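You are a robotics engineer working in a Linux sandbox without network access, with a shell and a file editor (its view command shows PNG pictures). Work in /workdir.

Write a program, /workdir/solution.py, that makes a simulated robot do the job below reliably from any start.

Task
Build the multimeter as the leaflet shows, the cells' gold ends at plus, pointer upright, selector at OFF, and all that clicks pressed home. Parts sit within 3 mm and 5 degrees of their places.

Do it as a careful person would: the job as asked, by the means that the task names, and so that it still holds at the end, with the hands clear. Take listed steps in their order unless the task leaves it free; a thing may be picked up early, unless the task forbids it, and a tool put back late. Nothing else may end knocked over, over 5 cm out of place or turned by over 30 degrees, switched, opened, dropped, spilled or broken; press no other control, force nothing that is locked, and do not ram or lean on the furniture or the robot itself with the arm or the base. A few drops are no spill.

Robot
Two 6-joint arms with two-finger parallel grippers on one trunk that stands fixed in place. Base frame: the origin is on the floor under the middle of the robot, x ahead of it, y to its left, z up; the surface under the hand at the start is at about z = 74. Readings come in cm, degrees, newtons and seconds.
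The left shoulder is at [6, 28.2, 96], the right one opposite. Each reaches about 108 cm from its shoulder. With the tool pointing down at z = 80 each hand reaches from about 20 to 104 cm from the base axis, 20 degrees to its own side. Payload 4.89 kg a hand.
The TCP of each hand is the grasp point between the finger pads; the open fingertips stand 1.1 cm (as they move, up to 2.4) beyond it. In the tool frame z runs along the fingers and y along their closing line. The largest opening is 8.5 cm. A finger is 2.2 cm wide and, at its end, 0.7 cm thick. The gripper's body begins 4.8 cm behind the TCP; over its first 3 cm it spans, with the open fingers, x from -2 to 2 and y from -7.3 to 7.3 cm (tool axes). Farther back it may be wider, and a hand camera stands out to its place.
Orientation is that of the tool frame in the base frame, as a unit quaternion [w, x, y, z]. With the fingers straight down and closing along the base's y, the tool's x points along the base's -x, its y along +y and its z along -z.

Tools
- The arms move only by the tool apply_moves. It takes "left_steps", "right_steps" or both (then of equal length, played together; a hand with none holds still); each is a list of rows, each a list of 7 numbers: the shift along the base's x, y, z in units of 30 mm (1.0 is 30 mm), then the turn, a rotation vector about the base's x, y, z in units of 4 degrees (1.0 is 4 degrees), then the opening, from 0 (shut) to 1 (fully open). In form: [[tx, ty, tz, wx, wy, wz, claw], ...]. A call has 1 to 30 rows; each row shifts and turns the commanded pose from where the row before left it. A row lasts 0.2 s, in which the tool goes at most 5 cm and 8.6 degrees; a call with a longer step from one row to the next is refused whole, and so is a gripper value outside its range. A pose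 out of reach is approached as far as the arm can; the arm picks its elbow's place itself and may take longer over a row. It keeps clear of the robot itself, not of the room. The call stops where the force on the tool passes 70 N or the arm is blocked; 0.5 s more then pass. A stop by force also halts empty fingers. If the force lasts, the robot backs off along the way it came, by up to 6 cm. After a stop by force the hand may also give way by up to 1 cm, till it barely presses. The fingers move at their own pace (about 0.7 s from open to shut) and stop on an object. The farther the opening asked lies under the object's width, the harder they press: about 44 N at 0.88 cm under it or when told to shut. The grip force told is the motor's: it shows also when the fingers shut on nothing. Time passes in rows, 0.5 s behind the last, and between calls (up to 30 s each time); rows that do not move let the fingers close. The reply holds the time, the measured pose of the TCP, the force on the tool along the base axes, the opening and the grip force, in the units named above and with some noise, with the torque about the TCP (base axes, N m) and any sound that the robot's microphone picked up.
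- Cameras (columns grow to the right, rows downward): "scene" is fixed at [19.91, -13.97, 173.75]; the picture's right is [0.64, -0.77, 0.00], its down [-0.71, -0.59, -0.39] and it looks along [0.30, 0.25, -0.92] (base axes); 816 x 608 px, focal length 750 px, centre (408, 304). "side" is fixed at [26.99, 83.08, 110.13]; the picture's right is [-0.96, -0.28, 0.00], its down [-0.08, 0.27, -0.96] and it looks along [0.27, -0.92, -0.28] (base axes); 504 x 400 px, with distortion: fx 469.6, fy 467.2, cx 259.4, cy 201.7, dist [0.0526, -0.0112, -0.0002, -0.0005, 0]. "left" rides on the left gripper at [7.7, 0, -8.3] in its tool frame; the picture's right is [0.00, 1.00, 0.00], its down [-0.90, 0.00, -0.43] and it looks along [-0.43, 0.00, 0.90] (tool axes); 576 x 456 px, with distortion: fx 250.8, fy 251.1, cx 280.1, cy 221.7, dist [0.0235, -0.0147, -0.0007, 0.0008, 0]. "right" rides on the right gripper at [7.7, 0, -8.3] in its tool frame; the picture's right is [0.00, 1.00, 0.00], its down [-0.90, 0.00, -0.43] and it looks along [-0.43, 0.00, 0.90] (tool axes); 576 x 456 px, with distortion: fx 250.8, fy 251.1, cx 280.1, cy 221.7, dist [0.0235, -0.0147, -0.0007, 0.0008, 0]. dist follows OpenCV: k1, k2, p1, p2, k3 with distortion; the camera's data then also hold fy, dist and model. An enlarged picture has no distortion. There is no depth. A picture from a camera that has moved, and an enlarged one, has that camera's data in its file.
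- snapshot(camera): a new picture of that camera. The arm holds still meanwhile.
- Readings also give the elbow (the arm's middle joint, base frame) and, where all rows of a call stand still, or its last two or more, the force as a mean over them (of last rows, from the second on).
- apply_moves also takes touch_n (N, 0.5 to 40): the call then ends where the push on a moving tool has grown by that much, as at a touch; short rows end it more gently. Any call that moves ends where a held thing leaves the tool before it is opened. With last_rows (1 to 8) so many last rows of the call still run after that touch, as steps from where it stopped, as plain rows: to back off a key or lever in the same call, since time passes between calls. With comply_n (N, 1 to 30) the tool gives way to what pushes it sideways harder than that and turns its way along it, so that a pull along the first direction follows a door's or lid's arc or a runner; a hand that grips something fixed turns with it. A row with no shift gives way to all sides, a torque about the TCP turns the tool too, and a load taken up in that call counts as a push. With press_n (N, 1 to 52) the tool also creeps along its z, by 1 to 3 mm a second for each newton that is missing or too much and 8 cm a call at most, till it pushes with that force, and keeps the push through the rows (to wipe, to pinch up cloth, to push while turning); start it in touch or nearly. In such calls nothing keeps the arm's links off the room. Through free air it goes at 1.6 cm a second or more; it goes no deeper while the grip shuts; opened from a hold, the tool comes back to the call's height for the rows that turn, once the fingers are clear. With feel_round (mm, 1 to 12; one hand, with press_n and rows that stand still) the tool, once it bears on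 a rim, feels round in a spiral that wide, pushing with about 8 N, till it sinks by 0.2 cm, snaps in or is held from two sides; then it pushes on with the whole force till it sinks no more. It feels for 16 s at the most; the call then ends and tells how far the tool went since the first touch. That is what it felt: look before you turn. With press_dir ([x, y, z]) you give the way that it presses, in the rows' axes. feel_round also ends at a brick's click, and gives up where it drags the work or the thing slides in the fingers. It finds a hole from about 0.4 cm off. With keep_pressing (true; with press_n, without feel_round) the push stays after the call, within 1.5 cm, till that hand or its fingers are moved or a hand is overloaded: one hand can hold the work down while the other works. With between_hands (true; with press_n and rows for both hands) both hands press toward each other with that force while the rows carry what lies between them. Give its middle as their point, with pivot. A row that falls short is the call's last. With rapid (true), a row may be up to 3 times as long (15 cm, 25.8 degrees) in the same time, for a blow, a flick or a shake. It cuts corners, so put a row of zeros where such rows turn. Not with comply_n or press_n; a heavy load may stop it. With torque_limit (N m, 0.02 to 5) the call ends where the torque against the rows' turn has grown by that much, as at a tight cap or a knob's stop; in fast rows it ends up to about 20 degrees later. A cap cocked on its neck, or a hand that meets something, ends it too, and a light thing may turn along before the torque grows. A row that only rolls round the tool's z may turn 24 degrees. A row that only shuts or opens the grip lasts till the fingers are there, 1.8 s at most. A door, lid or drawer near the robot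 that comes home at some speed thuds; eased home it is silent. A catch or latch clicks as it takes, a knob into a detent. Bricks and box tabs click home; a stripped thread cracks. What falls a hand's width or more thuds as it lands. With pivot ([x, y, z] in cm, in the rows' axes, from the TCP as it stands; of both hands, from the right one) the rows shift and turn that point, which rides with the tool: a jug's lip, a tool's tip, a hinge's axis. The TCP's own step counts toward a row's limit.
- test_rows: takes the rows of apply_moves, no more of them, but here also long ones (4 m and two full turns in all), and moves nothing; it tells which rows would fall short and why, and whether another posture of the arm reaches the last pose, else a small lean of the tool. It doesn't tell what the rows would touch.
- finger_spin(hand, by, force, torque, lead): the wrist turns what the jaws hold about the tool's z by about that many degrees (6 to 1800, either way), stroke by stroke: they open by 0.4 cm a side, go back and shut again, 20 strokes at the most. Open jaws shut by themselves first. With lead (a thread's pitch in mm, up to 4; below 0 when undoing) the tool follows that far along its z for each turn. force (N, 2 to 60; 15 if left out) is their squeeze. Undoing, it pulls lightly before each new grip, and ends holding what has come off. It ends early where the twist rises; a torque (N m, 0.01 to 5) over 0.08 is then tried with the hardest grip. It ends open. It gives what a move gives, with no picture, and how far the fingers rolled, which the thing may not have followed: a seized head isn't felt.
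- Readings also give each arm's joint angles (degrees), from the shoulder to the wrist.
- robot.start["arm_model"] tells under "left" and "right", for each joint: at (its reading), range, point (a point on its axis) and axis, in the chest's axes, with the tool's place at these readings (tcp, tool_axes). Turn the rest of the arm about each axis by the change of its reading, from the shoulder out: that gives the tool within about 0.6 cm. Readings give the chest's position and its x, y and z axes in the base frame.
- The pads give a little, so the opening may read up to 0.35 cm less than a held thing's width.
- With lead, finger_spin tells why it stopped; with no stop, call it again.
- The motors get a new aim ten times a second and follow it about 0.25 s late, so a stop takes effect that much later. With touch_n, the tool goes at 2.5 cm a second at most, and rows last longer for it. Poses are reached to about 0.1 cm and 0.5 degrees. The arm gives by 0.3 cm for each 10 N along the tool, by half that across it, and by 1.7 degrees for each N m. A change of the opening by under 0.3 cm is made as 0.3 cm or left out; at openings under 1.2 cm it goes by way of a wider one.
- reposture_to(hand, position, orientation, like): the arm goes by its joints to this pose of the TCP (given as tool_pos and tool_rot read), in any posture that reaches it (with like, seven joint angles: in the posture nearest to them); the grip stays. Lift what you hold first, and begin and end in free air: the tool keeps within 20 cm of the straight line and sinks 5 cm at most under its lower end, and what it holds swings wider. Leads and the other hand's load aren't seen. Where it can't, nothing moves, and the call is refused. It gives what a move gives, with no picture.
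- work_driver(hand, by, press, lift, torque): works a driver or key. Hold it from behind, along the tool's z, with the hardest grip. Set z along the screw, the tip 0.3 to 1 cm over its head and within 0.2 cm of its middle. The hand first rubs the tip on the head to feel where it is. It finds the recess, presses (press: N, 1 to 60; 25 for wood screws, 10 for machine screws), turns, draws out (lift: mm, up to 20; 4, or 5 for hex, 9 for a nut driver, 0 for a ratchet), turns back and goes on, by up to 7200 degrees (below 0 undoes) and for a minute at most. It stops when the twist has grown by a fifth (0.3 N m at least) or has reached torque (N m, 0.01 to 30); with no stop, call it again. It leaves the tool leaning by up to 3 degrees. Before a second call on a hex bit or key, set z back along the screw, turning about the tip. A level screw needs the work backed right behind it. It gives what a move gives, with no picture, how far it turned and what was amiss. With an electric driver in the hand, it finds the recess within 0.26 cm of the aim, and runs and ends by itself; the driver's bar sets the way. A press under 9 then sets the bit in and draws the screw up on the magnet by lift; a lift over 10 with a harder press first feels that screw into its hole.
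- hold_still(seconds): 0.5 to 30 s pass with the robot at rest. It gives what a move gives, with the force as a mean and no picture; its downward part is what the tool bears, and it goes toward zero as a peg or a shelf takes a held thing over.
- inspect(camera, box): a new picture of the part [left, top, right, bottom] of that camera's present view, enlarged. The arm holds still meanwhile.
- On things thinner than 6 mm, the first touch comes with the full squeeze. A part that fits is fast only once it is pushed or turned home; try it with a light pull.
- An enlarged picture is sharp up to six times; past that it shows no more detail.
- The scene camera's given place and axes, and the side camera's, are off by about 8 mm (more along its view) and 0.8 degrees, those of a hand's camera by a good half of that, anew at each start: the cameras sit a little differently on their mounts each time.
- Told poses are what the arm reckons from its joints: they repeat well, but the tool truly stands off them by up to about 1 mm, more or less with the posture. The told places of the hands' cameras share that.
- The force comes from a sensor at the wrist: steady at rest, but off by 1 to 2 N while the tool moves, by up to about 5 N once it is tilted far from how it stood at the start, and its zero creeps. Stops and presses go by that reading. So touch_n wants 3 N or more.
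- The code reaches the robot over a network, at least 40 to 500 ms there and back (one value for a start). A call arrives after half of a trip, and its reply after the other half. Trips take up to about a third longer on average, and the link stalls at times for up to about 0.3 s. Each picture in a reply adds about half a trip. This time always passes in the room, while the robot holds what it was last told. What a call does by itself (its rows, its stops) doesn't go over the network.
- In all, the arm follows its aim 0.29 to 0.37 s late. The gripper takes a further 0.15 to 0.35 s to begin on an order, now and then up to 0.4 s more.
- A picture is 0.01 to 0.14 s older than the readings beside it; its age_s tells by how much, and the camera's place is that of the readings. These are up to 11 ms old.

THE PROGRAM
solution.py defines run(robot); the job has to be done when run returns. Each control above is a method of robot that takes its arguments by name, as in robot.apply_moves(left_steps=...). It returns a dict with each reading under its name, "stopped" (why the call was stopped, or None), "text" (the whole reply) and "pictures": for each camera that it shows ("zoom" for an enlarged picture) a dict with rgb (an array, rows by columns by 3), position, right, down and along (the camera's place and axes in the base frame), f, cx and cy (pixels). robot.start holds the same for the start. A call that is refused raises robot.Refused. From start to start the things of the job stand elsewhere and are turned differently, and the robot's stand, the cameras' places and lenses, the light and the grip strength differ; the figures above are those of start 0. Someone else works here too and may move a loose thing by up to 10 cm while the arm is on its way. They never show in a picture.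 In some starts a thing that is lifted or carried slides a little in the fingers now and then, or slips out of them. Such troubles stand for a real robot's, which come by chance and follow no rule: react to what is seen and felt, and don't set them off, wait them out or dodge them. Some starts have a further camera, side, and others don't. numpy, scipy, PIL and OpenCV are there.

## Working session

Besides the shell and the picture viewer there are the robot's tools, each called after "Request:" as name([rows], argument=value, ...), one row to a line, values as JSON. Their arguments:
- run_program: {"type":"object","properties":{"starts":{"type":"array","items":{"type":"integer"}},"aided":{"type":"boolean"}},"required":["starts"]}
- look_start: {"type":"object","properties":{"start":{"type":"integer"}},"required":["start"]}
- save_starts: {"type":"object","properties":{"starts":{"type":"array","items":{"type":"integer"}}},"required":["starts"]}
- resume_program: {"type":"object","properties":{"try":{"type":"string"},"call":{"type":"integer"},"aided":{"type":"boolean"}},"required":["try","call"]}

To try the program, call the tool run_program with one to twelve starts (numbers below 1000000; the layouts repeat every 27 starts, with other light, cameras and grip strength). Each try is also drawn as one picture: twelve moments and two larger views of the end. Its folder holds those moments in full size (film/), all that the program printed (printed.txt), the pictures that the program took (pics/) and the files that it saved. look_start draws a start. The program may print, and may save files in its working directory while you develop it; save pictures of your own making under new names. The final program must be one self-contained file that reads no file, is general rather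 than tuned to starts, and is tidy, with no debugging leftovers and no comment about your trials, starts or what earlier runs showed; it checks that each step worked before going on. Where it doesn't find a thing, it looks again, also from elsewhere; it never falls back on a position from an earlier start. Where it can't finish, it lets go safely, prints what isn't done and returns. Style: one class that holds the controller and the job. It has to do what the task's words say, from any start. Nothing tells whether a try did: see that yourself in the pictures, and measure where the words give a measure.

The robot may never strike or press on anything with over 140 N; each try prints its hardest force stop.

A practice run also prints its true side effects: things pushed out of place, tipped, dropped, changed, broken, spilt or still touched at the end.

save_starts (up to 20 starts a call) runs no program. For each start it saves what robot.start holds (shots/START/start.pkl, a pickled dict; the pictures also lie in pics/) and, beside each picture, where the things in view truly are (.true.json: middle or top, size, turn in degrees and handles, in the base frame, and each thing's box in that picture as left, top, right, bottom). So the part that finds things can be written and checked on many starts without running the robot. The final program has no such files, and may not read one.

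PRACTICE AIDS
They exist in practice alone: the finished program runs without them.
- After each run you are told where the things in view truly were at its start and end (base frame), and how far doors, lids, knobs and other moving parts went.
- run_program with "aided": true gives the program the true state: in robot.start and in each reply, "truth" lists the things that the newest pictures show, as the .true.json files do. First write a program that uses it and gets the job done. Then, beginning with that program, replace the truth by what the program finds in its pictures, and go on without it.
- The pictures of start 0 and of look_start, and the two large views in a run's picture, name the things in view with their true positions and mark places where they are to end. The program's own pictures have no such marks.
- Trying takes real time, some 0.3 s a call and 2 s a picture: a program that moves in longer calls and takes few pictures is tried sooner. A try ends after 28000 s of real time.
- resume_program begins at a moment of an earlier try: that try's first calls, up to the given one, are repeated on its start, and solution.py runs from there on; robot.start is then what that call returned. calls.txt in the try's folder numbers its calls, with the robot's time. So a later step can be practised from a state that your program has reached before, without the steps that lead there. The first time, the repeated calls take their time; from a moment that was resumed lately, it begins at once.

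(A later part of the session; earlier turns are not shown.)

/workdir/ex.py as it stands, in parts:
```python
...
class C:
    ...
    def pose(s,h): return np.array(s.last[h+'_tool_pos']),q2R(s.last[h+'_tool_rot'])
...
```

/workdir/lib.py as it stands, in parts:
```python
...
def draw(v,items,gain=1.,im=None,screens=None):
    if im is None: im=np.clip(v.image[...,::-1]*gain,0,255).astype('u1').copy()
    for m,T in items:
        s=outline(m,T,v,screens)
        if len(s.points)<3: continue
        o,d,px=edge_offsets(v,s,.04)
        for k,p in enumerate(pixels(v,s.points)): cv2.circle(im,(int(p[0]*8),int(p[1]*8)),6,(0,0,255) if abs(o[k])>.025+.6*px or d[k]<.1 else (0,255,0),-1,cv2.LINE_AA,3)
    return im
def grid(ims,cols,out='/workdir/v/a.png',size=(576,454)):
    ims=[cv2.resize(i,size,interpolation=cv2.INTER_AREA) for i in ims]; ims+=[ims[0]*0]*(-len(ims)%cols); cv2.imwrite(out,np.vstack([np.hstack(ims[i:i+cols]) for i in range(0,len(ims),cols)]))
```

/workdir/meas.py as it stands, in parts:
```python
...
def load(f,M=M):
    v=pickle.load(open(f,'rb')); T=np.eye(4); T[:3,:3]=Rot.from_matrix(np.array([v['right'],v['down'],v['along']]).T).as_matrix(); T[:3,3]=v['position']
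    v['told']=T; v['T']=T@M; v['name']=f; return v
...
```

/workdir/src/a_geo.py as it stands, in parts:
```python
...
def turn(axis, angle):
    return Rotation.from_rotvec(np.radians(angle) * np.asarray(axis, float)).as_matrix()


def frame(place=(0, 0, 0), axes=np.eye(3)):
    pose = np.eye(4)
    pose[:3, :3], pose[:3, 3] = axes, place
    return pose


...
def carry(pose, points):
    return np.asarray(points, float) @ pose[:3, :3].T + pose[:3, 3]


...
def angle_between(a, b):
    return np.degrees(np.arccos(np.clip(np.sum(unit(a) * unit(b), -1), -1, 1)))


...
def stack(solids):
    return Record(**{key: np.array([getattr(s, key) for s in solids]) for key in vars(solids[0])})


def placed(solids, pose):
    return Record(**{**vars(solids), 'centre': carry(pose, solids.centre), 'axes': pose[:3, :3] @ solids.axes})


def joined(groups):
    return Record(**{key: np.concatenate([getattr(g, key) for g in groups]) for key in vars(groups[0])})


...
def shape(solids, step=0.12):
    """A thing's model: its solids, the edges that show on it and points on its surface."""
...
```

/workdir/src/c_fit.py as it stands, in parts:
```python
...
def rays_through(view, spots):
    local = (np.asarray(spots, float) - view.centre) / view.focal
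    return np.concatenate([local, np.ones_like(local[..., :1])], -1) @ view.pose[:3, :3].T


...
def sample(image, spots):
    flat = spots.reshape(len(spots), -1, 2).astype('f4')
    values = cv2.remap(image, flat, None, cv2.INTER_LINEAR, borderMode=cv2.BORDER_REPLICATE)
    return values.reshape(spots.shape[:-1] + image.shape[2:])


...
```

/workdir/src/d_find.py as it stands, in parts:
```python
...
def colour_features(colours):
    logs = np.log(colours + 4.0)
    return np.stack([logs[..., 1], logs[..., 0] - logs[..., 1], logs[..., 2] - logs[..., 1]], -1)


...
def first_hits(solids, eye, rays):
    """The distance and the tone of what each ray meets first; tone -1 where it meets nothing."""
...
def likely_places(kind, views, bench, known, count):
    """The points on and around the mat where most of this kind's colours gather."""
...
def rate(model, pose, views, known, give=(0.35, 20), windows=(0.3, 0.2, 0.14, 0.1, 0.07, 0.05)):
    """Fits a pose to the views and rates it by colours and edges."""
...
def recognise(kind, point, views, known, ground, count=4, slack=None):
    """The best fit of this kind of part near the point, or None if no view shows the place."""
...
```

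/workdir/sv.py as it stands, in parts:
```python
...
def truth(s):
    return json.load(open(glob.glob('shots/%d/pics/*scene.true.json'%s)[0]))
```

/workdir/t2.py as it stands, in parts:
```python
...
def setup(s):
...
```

```bash
cd /workdir; cat lib.py t1.py t2.py sv.py ex.py
```

```text
import glob,pickle,json,time,sys
for f in sorted(glob.glob('/workdir/src/[a-f]_*.py')): exec(compile(open(f).read(),f,'exec'))
np.set_printoptions(precision=3,suppress=True,linewidth=170)
from sv import rundir,truth
def mkview(f,mount=np.eye(4)):
    v=pickle.load(open(f,'rb')); told=frame(v['position'],Rotation.from_matrix(np.array([v['right'],v['down'],v['along']]).T).as_matrix())
    tool=frame(*v['tool']); w=v.get('width') or 8.53
    return Record(pose=told@mount,focal=v['f'],centre=np.array([v['cx'],v['cy']]),image=cv2.GaussianBlur(v['rgb'].astype('f4'),(0,0),.8),rgb=v['rgb'],hand=placed(stack(gripper_solids(w)),tool),tool=tool,width=w)
def draw(v,items,gain=1.,im=None,screens=None):
    if im is None: im=np.clip(v.image[...,::-1]*gain,0,255).astype('u1').copy()
    for m,T in items:
        s=outline(m,T,v,screens)
        if len(s.points)<3: continue
        o,d,px=edge_offsets(v,s,.04)
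        for k,p in enumerate(pixels(v,s.points)): cv2.circle(im,(int(p[0]*8),int(p[1]*8)),6,(0,0,255) if abs(o[k])>.025+.6*px or d[k]<.1 else (0,255,0),-1,cv2.LINE_AA,3)
    return im
def grid(ims,cols,out='/workdir/v/a.png',size=(576,454)):
    ims=[cv2.resize(i,size,interpolation=cv2.INTER_AREA) for i in ims]; ims+=[ims[0]*0]*(-len(ims)%cols); cv2.imwrite(out,np.vstack([np.hstack(ims[i:i+cols]) for i in range(0,len(ims),cols)]))
from lib import *
M={};o=[]
for s in range(27):
  for h in('left','right'):
    V=[mkview(rundir(s)+'/f%d_%s.pkl'%(w,h)) for w in (30,100)]
    for v in V: v.marks=[body(shape(pad_solids(v.width),.1),v.tool)]
    q,M[s,h]=mount_from_pads(V); o.append(q)
print(np.round(o,2)); print(M[4,'left'][:3,3],rotation_vector(M[4,'left'][:3,:3]))
pickle.dump(M,open('v/mounts.pkl','wb'))
A=np.array([np.r_[m[:3,3],rotation_vector(m[:3,:3])] for m in M.values()]); print(A.mean(0),A.std(0))
# colours
out={}
for s in range(27):
  V=[mkview(f,M[s,'left' if 'left' in f else 'right']) for f in sorted(glob.glob(rundir(s)+'/g*.pkl'))]
  T=truth(s)['things']; b=[x for x in T if x['name']=='range board'][0]; F=frame((*b['centre'][:2],74.9),turn(Z,b['yaw']))@frame((25.5,4.7,0))
  for v in V:
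    g=carry(F,np.stack(np.meshgrid(np.arange(-32,32,.7),np.arange(-19,13,.7),[0]),-1).reshape(-1,3)); u=pixels(v,g); u=u[within(v,u)]
    mat=np.median(sample(v.image,u[:,None])[:,0],0)
    def add(n,P):
        u=pixels(v,np.atleast_2d(P)); ok=within(v,u,8)&(depths(v.hand,v.pose[:3,3],np.atleast_2d(P)-v.pose[:3,3]).min(0)>1)
        for c in sample(v.image,u[:,None])[:,0][ok]: out.setdefault(n,[]).append(c/mat)
    out.setdefault('matraw',[]).append(mat/100); add('mat',g[::37])
    add('table',carry(F,[(x,y,-.9) for x,y in ((-10,-22.5),(10,-22.5),(-35,-10),(-35,5),(34.5,8),(30,-22))]))
    add('wood',carry(F,[(-20.5,-14,.35),(18.5,-15.5,.35),(-25.5,-1,.35),(37,-3,-.4)])); add('spool',carry(F,[(36.5,-16,3.8)]))
    for t in T:
        if t['tilt']>5 and t['name'] in('range selector','switch rotor'): continue
        P=frame(t['centre'],turn(Z,t['yaw'])); n=t['name']
        pts={'meter case':[(2,1,-1),(-2,-1,-1)],'range panel':[(-4,0,1.6),(1,1,1.6)],'battery cover':[(4,0,1),(-4,1,1)],'range board':[(4.2,-1,-1.3),(0,-1.9,-1.3)],'scale plate':[(2,-1.7,.1)],'switch rotor':[(.8,0,.6)],'range selector':[(1.1,0,0),(0,-.5,1)],'block battery':[(0,0,1.2)],'buzzer':[(.3,0,.5)]}.get(n,[(0,0,.2)])
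        if n=='zero trimmer' or n=='black jack' or n=='red jack': pts=[(0,0,0)] if t['tilt']<80 else [(-.7 if 'trim' in n else 0,0,.2)]
        add(n,carry(P,pts))
for n,c in out.items():
    c=np.log(np.array(c)+.03); f=np.c_[c[:,1],c[:,0]-c[:,1],c[:,2]-c[:,1]]; print('%-15s'%n,len(c),*[np.percentile(f[:,k],(4,25,50,75,96)).round(2) for k in range(3)])
from lib import *
M=pickle.load(open('v/mounts.pkl','rb'))
def setup(s):
    hand=lambda f:'left' if 'left' in f else 'right'
    O={h:mkview(rundir(s)+'/over_%s.pkl'%h,M[s,h]) for h in('left','right')}
    F=find_mat(list(O.values()))
    tint={h:mat_tint([O[h]],F) for h in O}
    V=[]
    for f in sorted(glob.glob(rundir(s)+'/g*.pkl'))+sorted(glob.glob(rundir(s)+'/over*.pkl')):
        v=mkview(f,M[s,hand(f)]); v.white=mat_colour(v,tint[hand(f)]); V.append(v)
    b=body(SHAPES['bench'],F,((1,1,.3),(.05,.05,2))); adjust([b],[rig(V[:6])],(.8,.5,.3,.2,.1))
    return V,b.pose,F,tint
if __name__=='__main__':
  for s in range(27):
    V,B,F,tint=setup(s)
    T=truth(s)['things']; b=[x for x in T if x['name']=='range board'][0]; G=frame((*b['centre'][:2],74.9),turn(Z,b['yaw']))@frame((25.5,4.7,0))
    print(s,(inverse(G)@F)[:3,3].round(1),(inverse(G)@B)[:3,3].round(2),rotation_vector((inverse(G)@B)[:3,:3]).round(1),tint['left'].round(2),tint['right'].round(2),np.round([v.white[0] for v in V],1))
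import meas,glob,pickle,numpy as np,cv2,json
def rundir(s): return glob.glob('runs/%s_start%d'%('009' if s<3 else '010' if s<15 else '011',s))[0]
def survey(s): return [meas.load(f,np.eye(4)) for f in sorted(glob.glob(rundir(s)+'/g*.pkl'))]
def truth(s):
    return json.load(open(glob.glob('shots/%d/pics/*scene.true.json'%s)[0]))
import numpy as np, cv2, time, json, pickle
from scipy.spatial.transform import Rotation as Rot
def q2R(q): return Rot.from_quat([q[1],q[2],q[3],q[0]]).as_matrix()
D=q2R([0,0,1,0])
def Rz(a): return Rot.from_euler('z',a,degrees=True).as_matrix()
def Ry(a): return Rot.from_euler('y',a,degrees=True).as_matrix()
def Rx(a): return Rot.from_euler('x',a,degrees=True).as_matrix()
CAM=np.array([7.7,0,-8.3])
class C:
    def __init__(s,robot): s.r=robot; s.last=robot.start; s.w={'left':1.,'right':1.}
    def pose(s,h): return np.array(s.last[h+'_tool_pos']),q2R(s.last[h+'_tool_rot'])
    def go(s,h,p,R=None,w=None,step=4,**k):
        p0,R0=s.pose(h)
        if R is None: R=R0
        if w is not None: s.w[h]=w
        d=np.array(p)-p0; rv=np.degrees(Rot.from_matrix(R@R0.T).as_rotvec())
        n=int(min(30,max(1,np.ceil(np.linalg.norm(d)/step),np.ceil(np.linalg.norm(rv)/8))))
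        rows=[list(d/3/n)+list(rv/4/n)+[s.w[h]]]*n
        s.last=s.r.apply_moves(**{h+'_steps':rows},**k)
        if s.last['stopped']: print('stopped',s.last['stopped'])
    def zoom(s,c,b,name,flip=False):
        z=s.r.inspect(camera=c,box=[int(round(v)) for v in b]); p=z['pictures']['zoom']
        pickle.dump(dict(p,tool=s.pose(c) if c in s.w else None,truth=z.get('truth'),hand=c,width=s.last.get(c+'_width')),open(name+'.pkl','wb'))
        im=p['rgb'][...,::-1]
        cv2.imwrite(name+'.png',im[::-1,::-1] if flip else im)
    def at(s,h,P,half,name,flip=False):
        p,R=s.pose(h); c=p+R@CAM
        ax=R@np.array([[0,1,0],[-.903,0,-.43],[-.43,0,.903]]).T
        q=ax.T@(np.array(P)-c); u=280+251*q[0]/q[2]; v=222+251*q[1]/q[2]; r=max(48,251*half/q[2])
        u=np.clip(u,r,576-r); v=np.clip(v,r*.79,456-r*.79)
        s.zoom(h,[u-r,v-r*.79,u+r,v+r*.79],name,flip)
    def view(s,h,P,R,dist,half,name,off=10):
        d=R@np.array([-np.sin(np.radians(off)),0,np.cos(np.radians(off))])
        s.go(h,np.array(P)-d*dist-R@CAM,R)
        s.at(h,P,half,name)
    def go2(s,T,step=4,**k):
        n=1;dd={}
        for h,(p,R) in T.items():
            p0,R0=s.pose(h); d=np.array(p)-p0; rv=np.degrees(Rot.from_matrix(R@R0.T).as_rotvec()); dd[h]=(d,rv)
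            n=int(min(30,max(n,np.ceil(np.linalg.norm(d)/step),np.ceil(np.linalg.norm(rv)/8))))
        s.last=s.r.apply_moves(**{h+'_steps':[list(d/3/n)+list(rv/4/n)+[s.w[h]]]*n for h,(d,rv) in dd.items()},**k)
        if s.last['stopped']: print('stopped',s.last['stopped'])
```

```bash
cd /workdir; python3 - <<'E'
from sv import *
for t in truth(4)['things']: print(t)
print([k for k in truth(4)])
E
cat tab.py; ls runs/010_start4
```

```text
{'name': 'meter case', 'centre': [49.1, -1.0, 76.3], 'size': [12.4, 17.1, 2.9], 'yaw': -90.0, 'tilt': 0, 'foot_top_z': [74.9, 77.8], 'box': [395, 268, 513, 386]}
{'name': 'block battery', 'centre': [45.1, 12.1, 76.2], 'size': [4.8, 1.7, 2.6], 'yaw': 87.0, 'tilt': 0, 'foot_top_z': [74.9, 77.5], 'box': [369, 281, 395, 309]}
{'name': 'switch rotor', 'centre': [56.8, -26.9, 75.5], 'size': [2.5, 2.5, 1.2], 'yaw': -10.0, 'tilt': 0, 'foot_top_z': [74.9, 76.1], 'box': [595, 378, 611, 394]}
{'name': 'scale plate', 'centre': [51.8, 24.5, 76.3], 'size': [10.4, 4.4, 0.2], 'yaw': -90.0, 'tilt': 0, 'foot_top_z': [76.2, 76.4], 'box': [325, 201, 383, 252]}
{'name': 'round cell', 'centre': [30.3, 17.7, 75.6], 'size': [5.0, 1.4, 1.4], 'yaw': 157.0, 'tilt': 23, 'foot_top_z': [74.7, 76.5], 'box': [287, 330, 316, 349]}
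{'name': 'round cell', 'centre': [31.4, 15.4, 75.8], 'size': [5.0, 1.4, 1.4], 'yaw': -2.0, 'tilt': 6, 'foot_top_z': [74.8, 76.8], 'box': [303, 330, 328, 356]}
{'name': 'battery cover', 'centre': [58.6, 15.0, 77.0], 'size': [11.7, 5.2, 4.3], 'yaw': -95.0, 'tilt': 0, 'foot_top_z': [74.9, 79.2], 'box': [385, 196, 452, 264]}
{'name': 'range board', 'centre': [44.4, 24.5, 77.8], 'size': [10.4, 4.2, 3.3], 'yaw': -90.0, 'tilt': 0, 'foot_top_z': [76.2, 79.5], 'box': [297, 230, 356, 282]}
{'name': 'meter fuse', 'centre': [31.0, 2.6, 75.2], 'size': [3.2, 0.6, 0.6], 'yaw': 96.0, 'tilt': 0, 'foot_top_z': [74.9, 75.5], 'box': [362, 386, 380, 399]}
{'name': 'buzzer', 'centre': [45.2, -25.4, 75.6], 'size': [1.4, 1.4, 1.4], 'yaw': 69.0, 'tilt': 0, 'foot_top_z': [74.9, 76.3], 'box': [550, 430, 561, 439]}
{'name': 'zero trimmer', 'centre': [27.9, -29.4, 74.7], 'size': [1.4, 1.4, 3.0], 'yaw': 136.0, 'tilt': 90, 'foot_top_z': [74.0, 75.4], 'box': [501, 530, 521, 541]}
{'name': 'range panel', 'centre': [48.1, -16.0, 76.5], 'size': [11.7, 5.2, 3.2], 'yaw': -93.0, 'tilt': 0, 'foot_top_z': [74.9, 78.1], 'box': [484, 348, 560, 420]}
{'name': 'range selector', 'centre': [51.8, -26.8, 75.9], 'size': [3.4, 3.4, 2.1], 'yaw': -156.0, 'tilt': 0, 'foot_top_z': [74.9, 77.0], 'box': [574, 398, 598, 420]}
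{'name': 'zero wheel', 'centre': [31.0, -5.3, 75.6], 'size': [1.7, 1.7, 1.4], 'yaw': 129.0, 'tilt': 0, 'foot_top_z': [74.9, 76.3], 'box': [402, 417, 412, 428]}
{'name': 'red jack', 'centre': [34.6, -30.8, 75.6], 'size': [1.4, 1.4, 1.9], 'yaw': -159.0, 'tilt': 90, 'foot_top_z': [74.8, 76.4], 'box': [537, 503, 550, 513]}
{'name': 'black jack', 'centre': [61.3, -31.3, 75.6], 'size': [1.4, 1.4, 1.9], 'yaw': 179.0, 'tilt': 90, 'foot_top_z': [74.8, 76.4], 'box': [634, 377, 647, 389]}
['time_s', 'things']
import json,glob,collections,pickle
T=collections.defaultdict(list)
for s in range(28):
    seen={}
    for f in sorted(glob.glob(f'shots/{s}/pics/*.true.json')):
        for t in json.load(open(f))['things']:
            seen[(t['name'],tuple(t['centre']))]=t
    for (n,c),t in seen.items(): T[n].append((s,t))
for n,l in T.items():
    print(n,l[0][1]['size'],len(l), set(k for s,t in l for k in t)-{'name','centre','size','yaw','tilt','foot_top_z','box'})
    print('   '+' | '.join(f"{s}:{t['centre'][0]},{t['centre'][1]},{t['centre'][2]} y{t['yaw']:.0f} t{t['tilt']}" for s,t in l))
calls.txt
f100_left.pkl
f100_left.png
f100_right.pkl
f100_right.png
f30_left.pkl
f30_left.png
f30_right.pkl
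f30_right.png
film
film.png
g0_left.pkl
g0_left.png
g0_right.pkl
g0_right.png
g1_left.pkl
g1_left.png
g1_right.pkl
g1_right.png
g2_left.pkl
g2_left.png
g3_right.pkl
g3_right.png
over_left.pkl
over_left.png
over_right.pkl
over_right.png
pics
printed.txt
solution.py
```

View /workdir/start0/pics/000_scene.png

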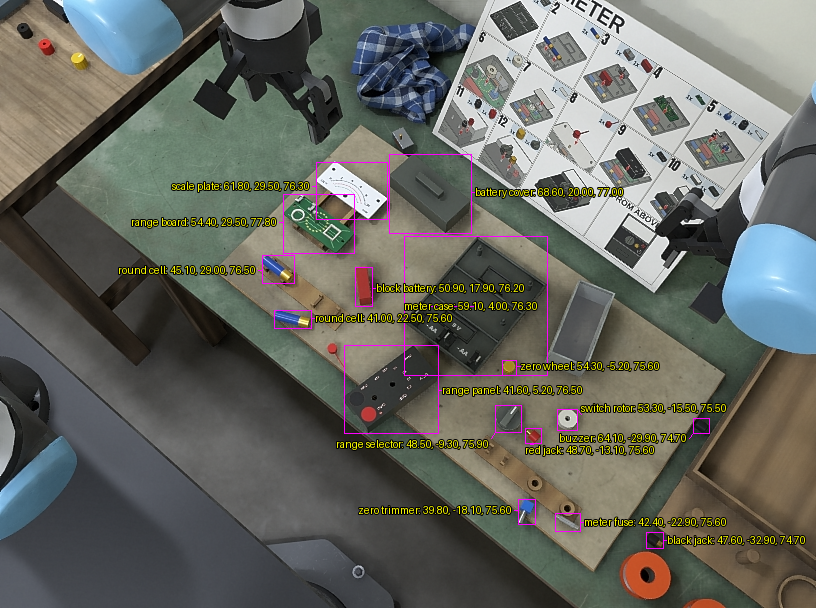

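```bash
cd /workdir; cat > t3.py <<'E'
from lib import *
from t2 import setup
NAMES={'meter case':'case','block battery':'battery','switch rotor':'rotor','scale plate':'scale','round cell':'cell','battery cover':'cover','range board':'board','meter fuse':'fuse','buzzer':'buzzer','zero trimmer':'trimmer','range panel':'panel','range selector':'selector','zero wheel':'wheel','red jack':'red_jack','black jack':'black_jack'}
ORDER='case panel cover window board scale battery cell cell selector movement rotor trimmer wheel red_jack pointer black_jack buzzer fuse'.split()
def run(s,verbose=False):
    t0=time.time()
    V,B,F,tint=setup(s); B[2,3]=75.0
    ground=joined([placed(SHAPES['bench'].solids,B),placed(stack([box(TABLE,200,200,(-3,-.9))]),B)])
    known=placed(SHAPES['bench'].solids,B); T=truth(s)['things']; found=[]; line=[]
    for kind in ORDER:
        t1=time.time()
        P=likely_places(kind,V[:6],B,known,3); fits=[]
        for p in P:
            f=recognise(kind,p,V[:6],known,ground,3)
            if f is not None: fits.append(f)
            if f is not None and f.merit>.7: break
        if not fits: line.append(kind+':NONE'); continue
        fits.sort(key=lambda f:-f.merit); f=fits[0]; found.append((kind,f))
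        known=joined([known,placed(f.model.solids,f.pose)])
        c=carry(f.pose,f.model.middle); tt=[t for t in T if NAMES[t['name']]==kind]
        e=min([np.linalg.norm(c-t['centre']) for t in tt],default=-1)
        if verbose: print(kind,len(P),[round(x.merit,2) for x in fits],'col %.2f'%f.colour,c.round(1),'err %.2f'%e,'tilt %.0f'%angle_between(f.pose[:3,2],Z),'%.1fs'%(time.time()-t1))
        if e>.45 or f.merit<.5: line.append('%s:e%.1f m%.2f c%.2f'%(kind,e,f.merit,f.colour))
    print(s,'%.0fs'%(time.time()-t0),' | '.join(line),flush=True)
    pickle.dump((B,[(k,f.pose,f.merit) for k,f in found]),open('v/found%d.pkl'%s,'wb'))
    return V,found
if __name__=='__main__':
    S=[int(a) for a in sys.argv[1:]]
    for s in S: V,found=run(s,len(S)==1)
    if len(S)==1: grid([draw(v,[(f.model,f.pose) for k,f in found]) for v in V[:6]],3)
E
OMP_NUM_THREADS=1 python3 t3.py 4
```

```text
case 3 [np.float64(0.73)] col 0.96 [49.3 -1.  76.3] err 0.25 tilt 1 2.5s
panel 3 [np.float64(0.7), np.float64(0.58)] col 0.63 [ 48.  -16.   76.5] err 0.13 tilt 2 1.0s
cover 3 [np.float64(0.63), np.float64(0.59), np.float64(0.47)] col 0.71 [58.7 15.  77.1] err 0.14 tilt 4 0.8s
window 3 [np.float64(0.69), np.float64(0.3), np.float64(0.19)] col 0.87 [ 57.5 -15.5  77.2] err -1.00 tilt 4 1.0s
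board 3 [np.float64(0.86)] col 0.77 [44.4 24.5 77.8] err 0.03 tilt 0 1.5s
scale 3 [np.float64(0.99)] col 0.99 [51.8 24.5 76.4] err 0.15 tilt 0 0.6s
battery 3 [np.float64(0.81)] col 0.83 [45.1 12.1 76.2] err 0.04 tilt 1 1.0s
cell 3 [np.float64(0.79)] col 0.74 [30.4 17.8 76.1] err 0.52 tilt 96 1.0s
cell 3 [np.float64(0.86)] col 0.83 [31.4 15.4 76. ] err 0.21 tilt 83 1.5s
selector 3 [np.float64(0.93)] col 0.94 [ 51.7 -26.8  76. ] err 0.19 tilt 1 1.4s
movement 3 [np.float64(0.58), np.float64(0.57), np.float64(-0.09)] col 0.43 [61.9  2.3 75.9] err -1.00 tilt 91 2.4s
rotor 3 [np.float64(0.91)] col 0.91 [ 56.7 -27.   75.6] err 0.20 tilt 1 0.8s
trimmer 3 [np.float64(0.71)] col 0.71 [ 27.8 -29.5  74.8] err 0.16 tilt 91 1.0s
wheel 3 [np.float64(0.91)] col 0.95 [30.9 -5.4 75.7] err 0.16 tilt 5 0.9s
red_jack 3 [np.float64(0.8), np.float64(0.5)] col 0.82 [ 34.5 -30.9  75.7] err 0.18 tilt 92 1.2s
pointer 3 [np.float64(0.91)] col 0.91 [29.9 12.2 75.4] err -1.00 tilt 178 1.3s
black_jack 3 [np.float64(0.63), np.float64(0.53), np.float64(0.32)] col 0.59 [ 61.1 -31.3  75.7] err 0.26 tilt 90 1.6s
buzzer 3 [np.float64(0.81)] col 0.72 [ 45.1 -25.5  75.5] err 0.16 tilt 1 1.0s
fuse 3 [np.float64(0.62), np.float64(0.62), np.float64(0.58)] col 0.76 [30.9  2.5 75.3] err 0.15 tilt 92 1.4s
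4 24s cell:e0.5 m0.79 c0.74
```

```bash
cd /workdir; cp v/a.png v/a4.png; export OMP_NUM_THREADS=1 OPENBLAS_NUM_THREADS=1; (python3 t3.py 0 1 2 3 4 5 6 7 8 9 10 11 12 13 > v/o1.txt &  python3 t3.py 14 15 16 17 18 19 20 21 22 23 24 25 26 > v/o2.txt; wait); cat v/o1.txt v/o2.txt
```

```text
0 34s case:e0.6 m0.68 c0.85 | panel:e0.6 m0.54 c0.63 | wheel:e0.6 m0.38 c0.24 | pointer:e-1.0 m0.40 c0.18 | buzzer:e1.1 m0.69 c0.76
1 29s case:e0.5 m0.73 c0.95 | panel:e32.9 m0.63 c0.73 | cover:e30.6 m0.62 c0.74 | window:e-1.0 m0.15 c0.14 | scale:e17.9 m0.59 c0.61 | rotor:e7.5 m0.26 c0.05 | black_jack:e17.7 m0.72 c0.86 | buzzer:e18.1 m0.42 c0.36 | fuse:e39.8 m0.49 c0.26
2 26s cover:e28.2 m0.74 c0.88 | window:e-1.0 m0.38 c0.42 | scale:e0.8 m0.99 c0.99 | rotor:e26.7 m0.18 c-0.30
3 30s cover:e33.8 m0.71 c0.85 | window:e-1.0 m0.37 c0.50 | cell:e1.1 m0.83 c0.83 | black_jack:e19.7 m0.65 c0.57 | buzzer:e19.3 m0.61 c0.44 | fuse:e36.3 m0.68 c0.62
4 24s cell:e0.5 m0.79 c0.74
5 25s panel:e9.5 m0.63 c0.72 | cover:e0.7 m0.67 c0.80 | window:e-1.0 m0.30 c0.18 | cell:e1.0 m0.87 c0.85
6 26s case:e0.5 m0.76 c0.96 | cover:e30.8 m0.76 c0.88 | window:e-1.0 m0.44 c0.54 | cell:e0.5 m0.83 c0.84 | cell:e1.0 m0.79 c0.81 | movement:e-1.0 m0.49 c0.30 | black_jack:e43.7 m0.72 c0.72 | buzzer:e43.5 m0.55 c0.37
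7 33s panel:e31.8 m0.51 c0.66 | cover:e29.5 m0.55 c0.70 | window:e-1.0 m0.34 c0.35 | cell:e0.6 m0.54 c0.41 | movement:e-1.0 m0.49 c0.48 | rotor:e37.3 m0.16 c-0.02 | fuse:e38.7 m0.07 c-0.23
8 26s panel:e42.2 m0.68 c0.71 | cover:e40.2 m0.64 c0.88 | window:e-1.0 m0.19 c0.12
9 31s cover:e30.7 m0.77 c0.91 | window:e-1.0 m0.45 c0.55 | black_jack:e7.7 m0.64 c0.66 | buzzer:e29.7 m0.36 c0.41
10 23s panel:e14.7 m0.57 c0.61 | window:e-1.0 m0.35 c0.43 | cell:e0.8 m0.64 c0.66 | rotor:e50.7 m0.09 c-0.50 | wheel:e0.5 m0.90 c0.94 | black_jack:e30.4 m0.70 c0.80 | buzzer:e30.9 m0.50 c0.49
11 30s cover:e30.6 m0.72 c0.90 | window:e-1.0 m0.38 c0.48 | cell:e45.2 m0.50 c0.53 | rotor:e37.4 m0.10 c-0.06 | trimmer:e16.9 m0.19 c-0.05 | black_jack:e47.5 m0.40 c0.42 | buzzer:e16.9 m0.43 c0.40 | fuse:e0.6 m0.69 c0.85
12 26s scale:e0.5 m0.99 c0.99 | cell:e1.0 m0.87 c0.87 | red_jack:e1.0 m0.67 c0.56 | pointer:e-1.0 m0.44 c0.28 | buzzer:e43.8 m0.43 c0.39 | fuse:e0.6 m0.66 c0.76
13 29s panel:e41.9 m0.58 c0.77 | cover:e42.0 m0.73 c0.90 | window:e-1.0 m0.34 c0.22 | scale:e29.8 m-0.04 c-1.00 | rotor:e37.0 m0.08 c-0.41 | trimmer:e0.7 m0.68 c0.59 | black_jack:e31.1 m0.59 c0.75 | buzzer:e30.5 m0.66 c0.47
14 26s cover:e30.6 m0.73 c0.87 | window:e-1.0 m0.45 c0.54 | cell:e0.6 m0.88 c0.93 | cell:e1.0 m0.70 c0.84 | movement:e-1.0 m0.50 c0.48 | rotor:e41.8 m0.21 c0.14 | trimmer:e0.5 m0.73 c0.55 | black_jack:e15.3 m0.73 c0.91 | buzzer:e19.7 m0.49 c0.17 | fuse:e35.1 m0.72 c0.73
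15 27s rotor:e26.6 m0.08 c-0.24 | black_jack:e34.2 m0.66 c0.83 | buzzer:e33.8 m0.50 c0.27 | fuse:e44.1 m-0.12 c-0.65
16 26s case:e0.5 m0.72 c0.95 | black_jack:e23.3 m0.55 c0.48 | buzzer:e14.2 m0.52 c0.64 | fuse:e0.7 m0.57 c0.52
17 28s panel:e32.8 m0.62 c0.67 | cover:e30.5 m0.69 c0.91 | window:e-1.0 m0.30 c0.23 | cell:e1.0 m0.55 c0.30 | cell:e0.2 m0.48 c0.46 | black_jack:e21.2 m0.74 c0.79 | buzzer:e21.0 m0.55 c0.37 | fuse:e0.6 m0.63 c0.65
18 27s cover:e30.6 m0.75 c0.93 | window:e-1.0 m0.34 c0.48 | cell:e1.0 m0.76 c0.73 | black_jack:e25.8 m0.71 c0.70 | buzzer:e25.9 m0.47 c0.26 | fuse:e38.4 m0.37 c0.17
19 31s panel:e32.7 m0.63 c0.70 | cover:e30.7 m0.62 c0.78 | window:e-1.0 m0.32 c0.15 | scale:e55.1 m-0.26 c-0.71 | cell:e0.8 m0.87 c0.88 | rotor:e54.7 m0.19 c0.37 | wheel:e0.5 m0.88 c0.83 | fuse:e0.7 m0.77 c0.77
20 31s panel:e32.8 m0.58 c0.61 | cover:e32.2 m0.77 c0.76 | window:e-1.0 m0.25 c0.29 | battery:e0.2 m0.47 c0.44 | rotor:e60.8 m0.13 c-0.14 | trimmer:e0.3 m0.42 c0.36 | fuse:e0.6 m0.87 c0.84
21 23s cover:e32.9 m0.82 c0.85 | window:e-1.0 m0.39 c0.51 | cell:e1.0 m0.80 c0.86 | fuse:e0.6 m0.66 c0.79
22 22s cover:e43.6 m0.73 c0.90 | window:e-1.0 m0.47 c0.71 | cell:e0.6 m0.73 c0.66 | black_jack:e10.1 m0.70 c0.66 | buzzer:e31.8 m0.50 c0.28 | fuse:e71.3 m0.67 c0.57
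23 27s panel:e9.5 m0.65 c0.76 | window:e-1.0 m0.39 c0.46 | cell:e1.0 m0.59 c0.48 | movement:e-1.0 m0.44 c0.27 | black_jack:e20.7 m0.45 c0.39 | buzzer:e19.8 m0.54 c0.51 | fuse:e0.6 m0.71 c0.84
24 28s cover:e30.6 m0.65 c0.89 | window:e-1.0 m0.43 c0.52 | cell:e1.0 m0.86 c0.90 | black_jack:e21.8 m0.75 c0.84 | buzzer:e21.9 m0.48 c0.23
25 27s case:e0.5 m0.70 c0.96 | cover:e30.4 m0.71 c0.87 | window:e-1.0 m0.47 c0.62 | cell:e1.0 m0.75 c0.82 | cell:e0.6 m0.80 c0.68 | black_jack:e33.8 m0.73 c0.83 | buzzer:e33.9 m0.51 c0.35
26 25s panel:e29.1 m0.59 c0.69 | window:e-1.0 m0.39 c0.54 | selector:e0.5 m0.73 c0.73 | fuse:e0.7 m0.60 c0.61
```

View /workdir/v/a4.png

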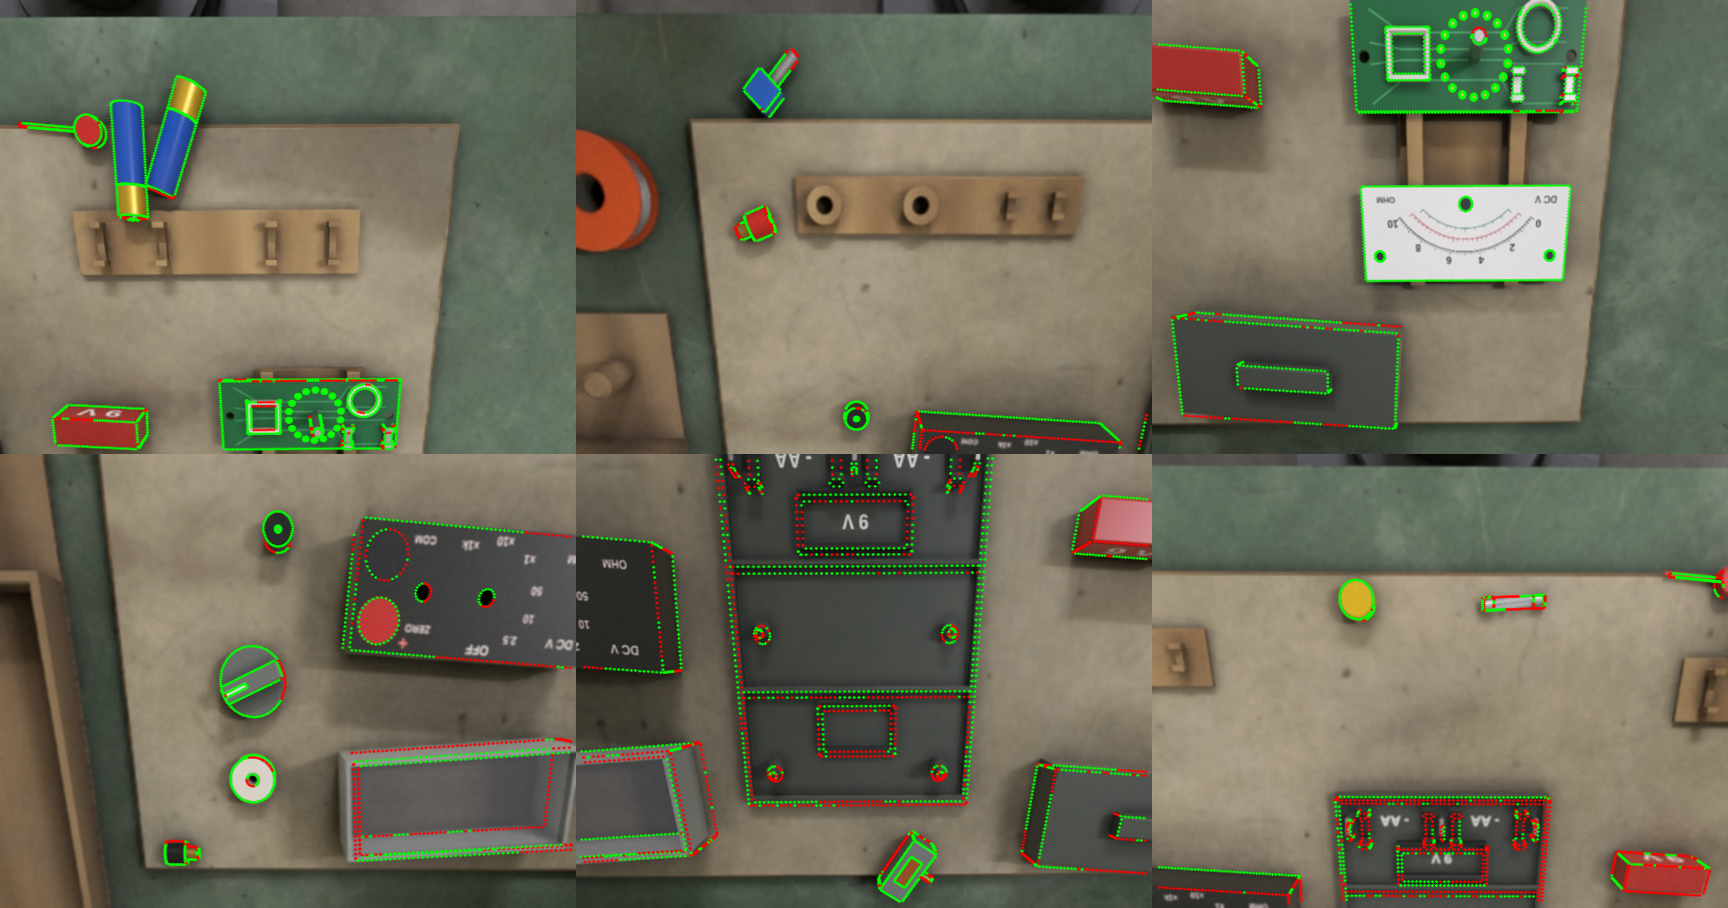

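```bash
cd /workdir; cat > t4.py <<'E'
from lib import *
from t2 import setup
from t3 import NAMES
def run(s):
    V,B,F,tint=setup(s); B[2,3]=75.0; V=V[:6]
    ground=joined([placed(SHAPES['bench'].solids,B),placed(stack([box(TABLE,200,200,(-3,-.9))]),B)])
    known=placed(SHAPES['bench'].solids,B); T=truth(s)['things']; found=[]
    for t in sorted(T,key=lambda t:-np.prod(t['size'])):
        kind=NAMES[t['name']]; m=SHAPES[kind]
        if m.radius>4:
            A=turn(Z,t['yaw']); P=frame(np.array(t['centre'])+.1*Z-A@m.middle,A)
            f=rate(m,P,V,known,((.5,.5,.15),(.5,.5,3)),(.5,.3,.2,.14,.1,.07,.05))
        else: f=recognise(kind,np.array(t['centre']),V,known,ground,4)
        if f is None: print(s,kind,'none'); continue
        found.append((kind,f)); known=joined([known,placed(m.solids,f.pose)])
    for kind in('window','movement','pointer'):
        fits=[recognise(kind,p,V,known,ground,4) for p in likely_places(kind,V,B,known,3)]
        f=max([f for f in fits if f is not None],key=lambda f:f.merit); found.append((kind,f)); known=joined([known,placed(f.model.solids,f.pose)])
    print(s,' '.join('%s:%.2f/%.2f'%(k,f.colour,f.match) for k,f in found if f.merit<.6),flush=True)
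    pickle.dump((B,[(k,f.pose,f.merit) for k,f in found]),open('v/lab%d.pkl'%s,'wb'))
for s in sys.argv[1:]: run(int(s))
E
export OMP_NUM_THREADS=1 OPENBLAS_NUM_THREADS=1; (python3 t4.py $(seq 0 13) > v/o1.txt &  python3 t4.py $(seq 14 26) > v/o2.txt; wait); cat v/o1.txt v/o2.txt
cat > t5.py <<'E'
from lib import *
from t2 import setup
TN='MAT TABLE WOOD RED BLUE GOLD ORANGE GREEN WHITE STEEL GREY SLATE DARK BLACK'.split()
rows=[]
for s in range(27):
    V,B,F,tint=setup(s); B,L=pickle.load(open('v/lab%d.pkl'%s,'rb'))
    items=[('bench',placed(SHAPES['bench'].solids,B)),('table',placed(stack([box(TABLE,(-45,45),(-24,14),(-3,-.9))]),B))]+[(k,placed(SHAPES[k].solids,P)) for k,P,m in L]
    for n,v in enumerate(V[:6]):
        u=np.stack(np.meshgrid(np.arange(0,576,2.),np.arange(0,454,2.)),-1); rays=rays_through(v,u); best=np.full(u.shape[:2],np.inf); lab=np.full(u.shape[:2],-1)
        for i,(k,S) in enumerate(items):
            d,t=first_hits(S,v.pose[:3,3],rays); w=d<best; best[w]=d[w]; lab[w]=i*20+t[w]
        lab=lab.astype('f4'); ok=(cv2.erode(lab,np.ones((3,3)))==cv2.dilate(lab,np.ones((3,3))))&(lab>=0); lab=lab.astype(int)
        rgb=sample(v.image,u)
        for l in np.unique(lab[ok]):
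            c=rgb[ok&(lab==l)]; c=c[np.random.permutation(len(c))[:600 if l<40 else 100]]
            rows.append((s,n,items[l//20][0],TN[l%20],c,v.white))
pickle.dump(rows,open('v/pix.pkl','wb'))
E
python3 t5.py; python3 - <<'E'
from lib import *
rows=pickle.load(open('v/pix.pkl','rb'))
D={}
for s,n,k,t,c,w in rows: D.setdefault((t,k),[]).append(colour_features(c)-w)
for key in sorted(D):
    f=np.concatenate(D[key]); print('%-7s %-10s'%key,'%6d'%len(f),*[np.percentile(f[:,k],(3,20,50,80,97)).round(2) for k in range(3)])
print(np.round([np.exp(w[0]) for s,n,k,t,c,w in rows if n==0 and k=='table']))
E
```

```text
0 board:0.20/0.48 battery:0.53/0.60 wheel:0.34/0.45 pointer:0.18/0.61
1 movement:0.42/0.59
2 cover:0.69/0.49 movement:-0.05/0.45
3 black_jack:0.56/0.59 movement:0.36/0.71
4 movement:0.43/0.73
5 
6 movement:0.30/0.68
7 cell:0.43/0.61 movement:0.57/0.50
8 rotor:0.20/0.89 movement:0.52/0.62
9 black_jack:0.30/0.75 movement:0.54/0.47
10 movement:-0.05/0.45
11 cell:0.45/0.47 movement:0.50/0.37
12 cover:0.70/0.48 board:0.47/0.50 buzzer:0.13/0.55 pointer:0.28/0.61
13 black_jack:0.54/0.58
14 movement:0.51/0.48
15 black_jack:0.49/0.62 movement:0.10/0.38
16 fuse:0.52/0.61 pointer:0.44/0.68
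17 cell:0.30/0.80 cell:0.46/0.49
18 
19 movement:0.40/0.74
20 battery:0.44/0.50 trimmer:0.36/0.48 black_jack:0.44/0.60 buzzer:0.45/0.56 movement:0.63/0.55 pointer:0.44/0.60
21 
22 fuse:0.63/0.50
23 cell:0.47/0.71 rotor:0.38/0.69 movement:0.27/0.61
24 
25 movement:0.49/0.70
26 fuse:0.65/0.48
BLACK   black_jack   3129 [-1.65 -1.45 -1.32 -1.09 -0.64] [-0.09 -0.07 -0.05 -0.02  0.04] [-0.07  0.06  0.12  0.17  0.21]
BLACK   buzzer       3553 [-1.62 -1.3  -1.21 -1.08 -0.66] [-0.13 -0.09 -0.08 -0.05  0.01] [-0.02  0.12  0.2   0.22  0.24]
BLACK   panel       10000 [-1.19 -1.08 -0.96 -0.74 -0.23] [-0.1  -0.08 -0.07 -0.02 -0.  ] [-0.01  0.03  0.09  0.15  0.19]
BLACK   rotor         263 [-2.78 -2.21 -0.73 -0.35 -0.06] [-0.06 -0.05 -0.04  0.02  0.15] [-0.42 -0.08  0.05  0.1   0.12]
BLACK   scale         530 [-0.91 -0.8  -0.72 -0.69 -0.65] [-0.1  -0.09 -0.07 -0.06 -0.05] [0.18 0.19 0.2  0.22 0.23]
BLUE    cell         6633 [-0.9  -0.68 -0.55 -0.45 -0.11] [-0.78 -0.68 -0.59 -0.46 -0.21] [0.52 0.77 0.84 0.87 0.9 ]
BLUE    trimmer      3959 [-1.06 -0.51 -0.36 -0.3  -0.19] [-0.77 -0.73 -0.69 -0.55 -0.34] [0.56 0.72 0.77 0.79 0.8 ]
DARK    case         9089 [-1.47 -1.18 -0.86 -0.64 -0.47] [-0.13 -0.12 -0.1  -0.08 -0.03] [-0.06  0.02  0.08  0.11  0.13]
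DARK    cover        5100 [-1.01 -0.71 -0.57 -0.44 -0.35] [-0.12 -0.11 -0.11 -0.1  -0.04] [-0.03  0.07  0.09  0.11  0.13]
GOLD    black_jack    658 [-0.65 -0.43 -0.29  0.02  0.35] [0.03 0.12 0.16 0.17 0.2 ] [-0.71 -0.65 -0.58 -0.46 -0.28]
GOLD    board          29 [-0.24  0.15  0.34  0.38  0.4 ] [-0.68 -0.08  0.04  0.05  0.05] [-0.42 -0.4  -0.38 -0.33 -0.18]
GOLD    cell         6552 [-0.56 -0.21 -0.03  0.22  0.51] [-0.06  0.09  0.15  0.17  0.22] [-1.1  -1.02 -0.95 -0.69 -0.07]
GOLD    movement      251 [-1.08 -0.66 -0.35 -0.1   0.23] [-0.07  0.08  0.14  0.16  0.19] [-0.76 -0.63 -0.52 -0.29  0.13]
GOLD    red_jack      715 [-0.62 -0.43 -0.29 -0.01  0.34] [0.04 0.12 0.17 0.19 0.22] [-0.7  -0.65 -0.59 -0.47 -0.3 ]
GOLD    wheel        3761 [-0.62 -0.03  0.12  0.17  0.22] [0.1  0.12 0.12 0.13 0.17] [-1.36 -1.29 -1.21 -1.   -0.58]
GREEN   board        5400 [-0.57 -0.34 -0.26 -0.18 -0.02] [-0.91 -0.85 -0.77 -0.61 -0.41] [-0.32 -0.28 -0.24 -0.16 -0.05]
GREY    movement     4044 [-0.79 -0.54 -0.27 -0.11  0.41] [-0.1  -0.09 -0.07 -0.04 -0.01] [0.02 0.12 0.15 0.19 0.23]
GREY    window       5200 [-0.62 -0.51 -0.4  -0.13  0.02] [-0.09 -0.08 -0.06 -0.05 -0.03] [0.08 0.12 0.14 0.16 0.18]
MAT     bench       97200 [-0.64 -0.24 -0.06  0.03  0.09] [-0.02 -0.01  0.    0.01  0.03] [-0.04 -0.01 -0.    0.01  0.03]
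ORANGE  bench       16200 [-3.17 -0.92 -0.67 -0.58 -0.45] [-0.18  0.13  0.8   0.82  0.84] [-0.53 -0.5  -0.47 -0.02  0.12]
ORANGE  movement     1564 [-0.7  -0.66 -0.55 -0.34  0.08] [0.01 0.45 0.54 0.55 0.57] [-0.49 -0.46 -0.43 -0.36  0.04]
RED     battery      8596 [-1.31 -1.06 -0.96 -0.75 -0.05] [0.15 0.62 0.94 1.06 1.12] [-0.07 -0.02  0.03  0.07  0.19]
RED     panel        3086 [-1.1  -0.89 -0.81 -0.77 -0.61] [0.87 1.01 1.04 1.09 1.26] [0.06 0.11 0.13 0.14 0.17]
RED     pointer      3461 [-1.49 -1.04 -0.92 -0.75 -0.34] [0.09 0.97 1.08 1.17 1.3 ] [-0.07  0.02  0.09  0.13  0.17]
RED     red_jack     3086 [-1.43 -1.2  -1.08 -0.94 -0.62] [0.84 1.09 1.21 1.26 1.32] [-0.08 -0.01  0.03  0.08  0.16]
SLATE   selector     3904 [-1.01 -0.55 -0.37 -0.22 -0.13] [-0.12 -0.11 -0.1  -0.09 -0.07] [0.03 0.09 0.11 0.13 0.14]
STEEL   bench        7700 [-1.06 -0.71 -0.63 -0.52 -0.13] [-0.2   0.1   0.8   0.82  0.84] [-0.53 -0.5  -0.46 -0.    0.16]
STEEL   board        4780 [-0.66 -0.43  0.16  0.46  0.6 ] [-0.49 -0.29 -0.08 -0.07 -0.05] [-0.19 -0.03  0.14  0.17  0.19]
STEEL   case         1151 [-1.38 -1.11 -0.74 -0.11  0.26] [-0.12 -0.1  -0.08 -0.07 -0.06] [0.04 0.07 0.12 0.14 0.17]
STEEL   cell           23 [-0.88 -0.74 -0.63 -0.43 -0.15] [-0.03 -0.    0.13  0.21  0.27] [-0.97 -0.72 -0.41 -0.01  0.05]
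STEEL   fuse          797 [-0.34 -0.15 -0.    0.21  0.4 ] [-0.09 -0.07 -0.07 -0.05 -0.03] [0.06 0.1  0.13 0.16 0.18]
STEEL   trimmer      1697 [-0.49 -0.19 -0.03  0.2   0.41] [-0.09 -0.07 -0.07 -0.06 -0.04] [0.07 0.1  0.13 0.16 0.2 ]
TABLE   table       81000 [-0.93 -0.57 -0.3  -0.19 -0.1 ] [-0.23 -0.22 -0.21 -0.17  0.12] [-0.12 -0.01  0.01  0.02  0.07]
WHITE   board        3629 [-0.47  0.27  0.41  0.46  0.51] [-0.63 -0.07 -0.06 -0.05 -0.04] [-0.19  0.1   0.11  0.12  0.14]
WHITE   fuse         1535 [-0.08  0.    0.05  0.1   0.18] [-0.11 -0.1  -0.08 -0.08 -0.06] [0.14 0.16 0.17 0.18 0.19]
WHITE   rotor        3431 [-0.21  0.27  0.4   0.43  0.47] [-0.09 -0.06 -0.05 -0.05 -0.02] [-0.01  0.1   0.11  0.13  0.15]
WHITE   scale        2700 [0.27 0.46 0.51 0.54 0.57] [-0.08 -0.07 -0.07 -0.06 -0.02] [0.13 0.16 0.18 0.18 0.19]
WHITE   selector        8 [0.46 0.5  0.52 0.54 0.55] [-0.13 -0.13 -0.07 -0.07 -0.07] [0.15 0.15 0.16 0.18 0.18]
WOOD    bench       81000 [-1.18 -0.61 -0.33 -0.15  0.01] [-0.13  0.11  0.12  0.14  0.17] [-0.22 -0.16 -0.13 -0.08  0.01]
[109. 158. 158. 154. 148. 160. 136. 160. 120. 154. 153. 143. 135. 139. 122. 154. 147. 129. 117. 164. 128. 150. 156. 129. 138. 156. 157.]
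```

```bash
cd /workdir; cat > t6.py <<'E'
from lib import *
from t2 import setup
ims=[]
for s in (2,10,15):
    V,B,F,tint=setup(s); B,L=pickle.load(open('v/lab%d.pkl'%s,'rb'))
    ims+=[draw(v,[(SHAPES[k],P) for k,P,m in L if k in('movement','pointer','window')]) for v in V[6:]]
grid(ims,2,size=(576,420))
E
python3 t6.py
```

```text
(no output)
```

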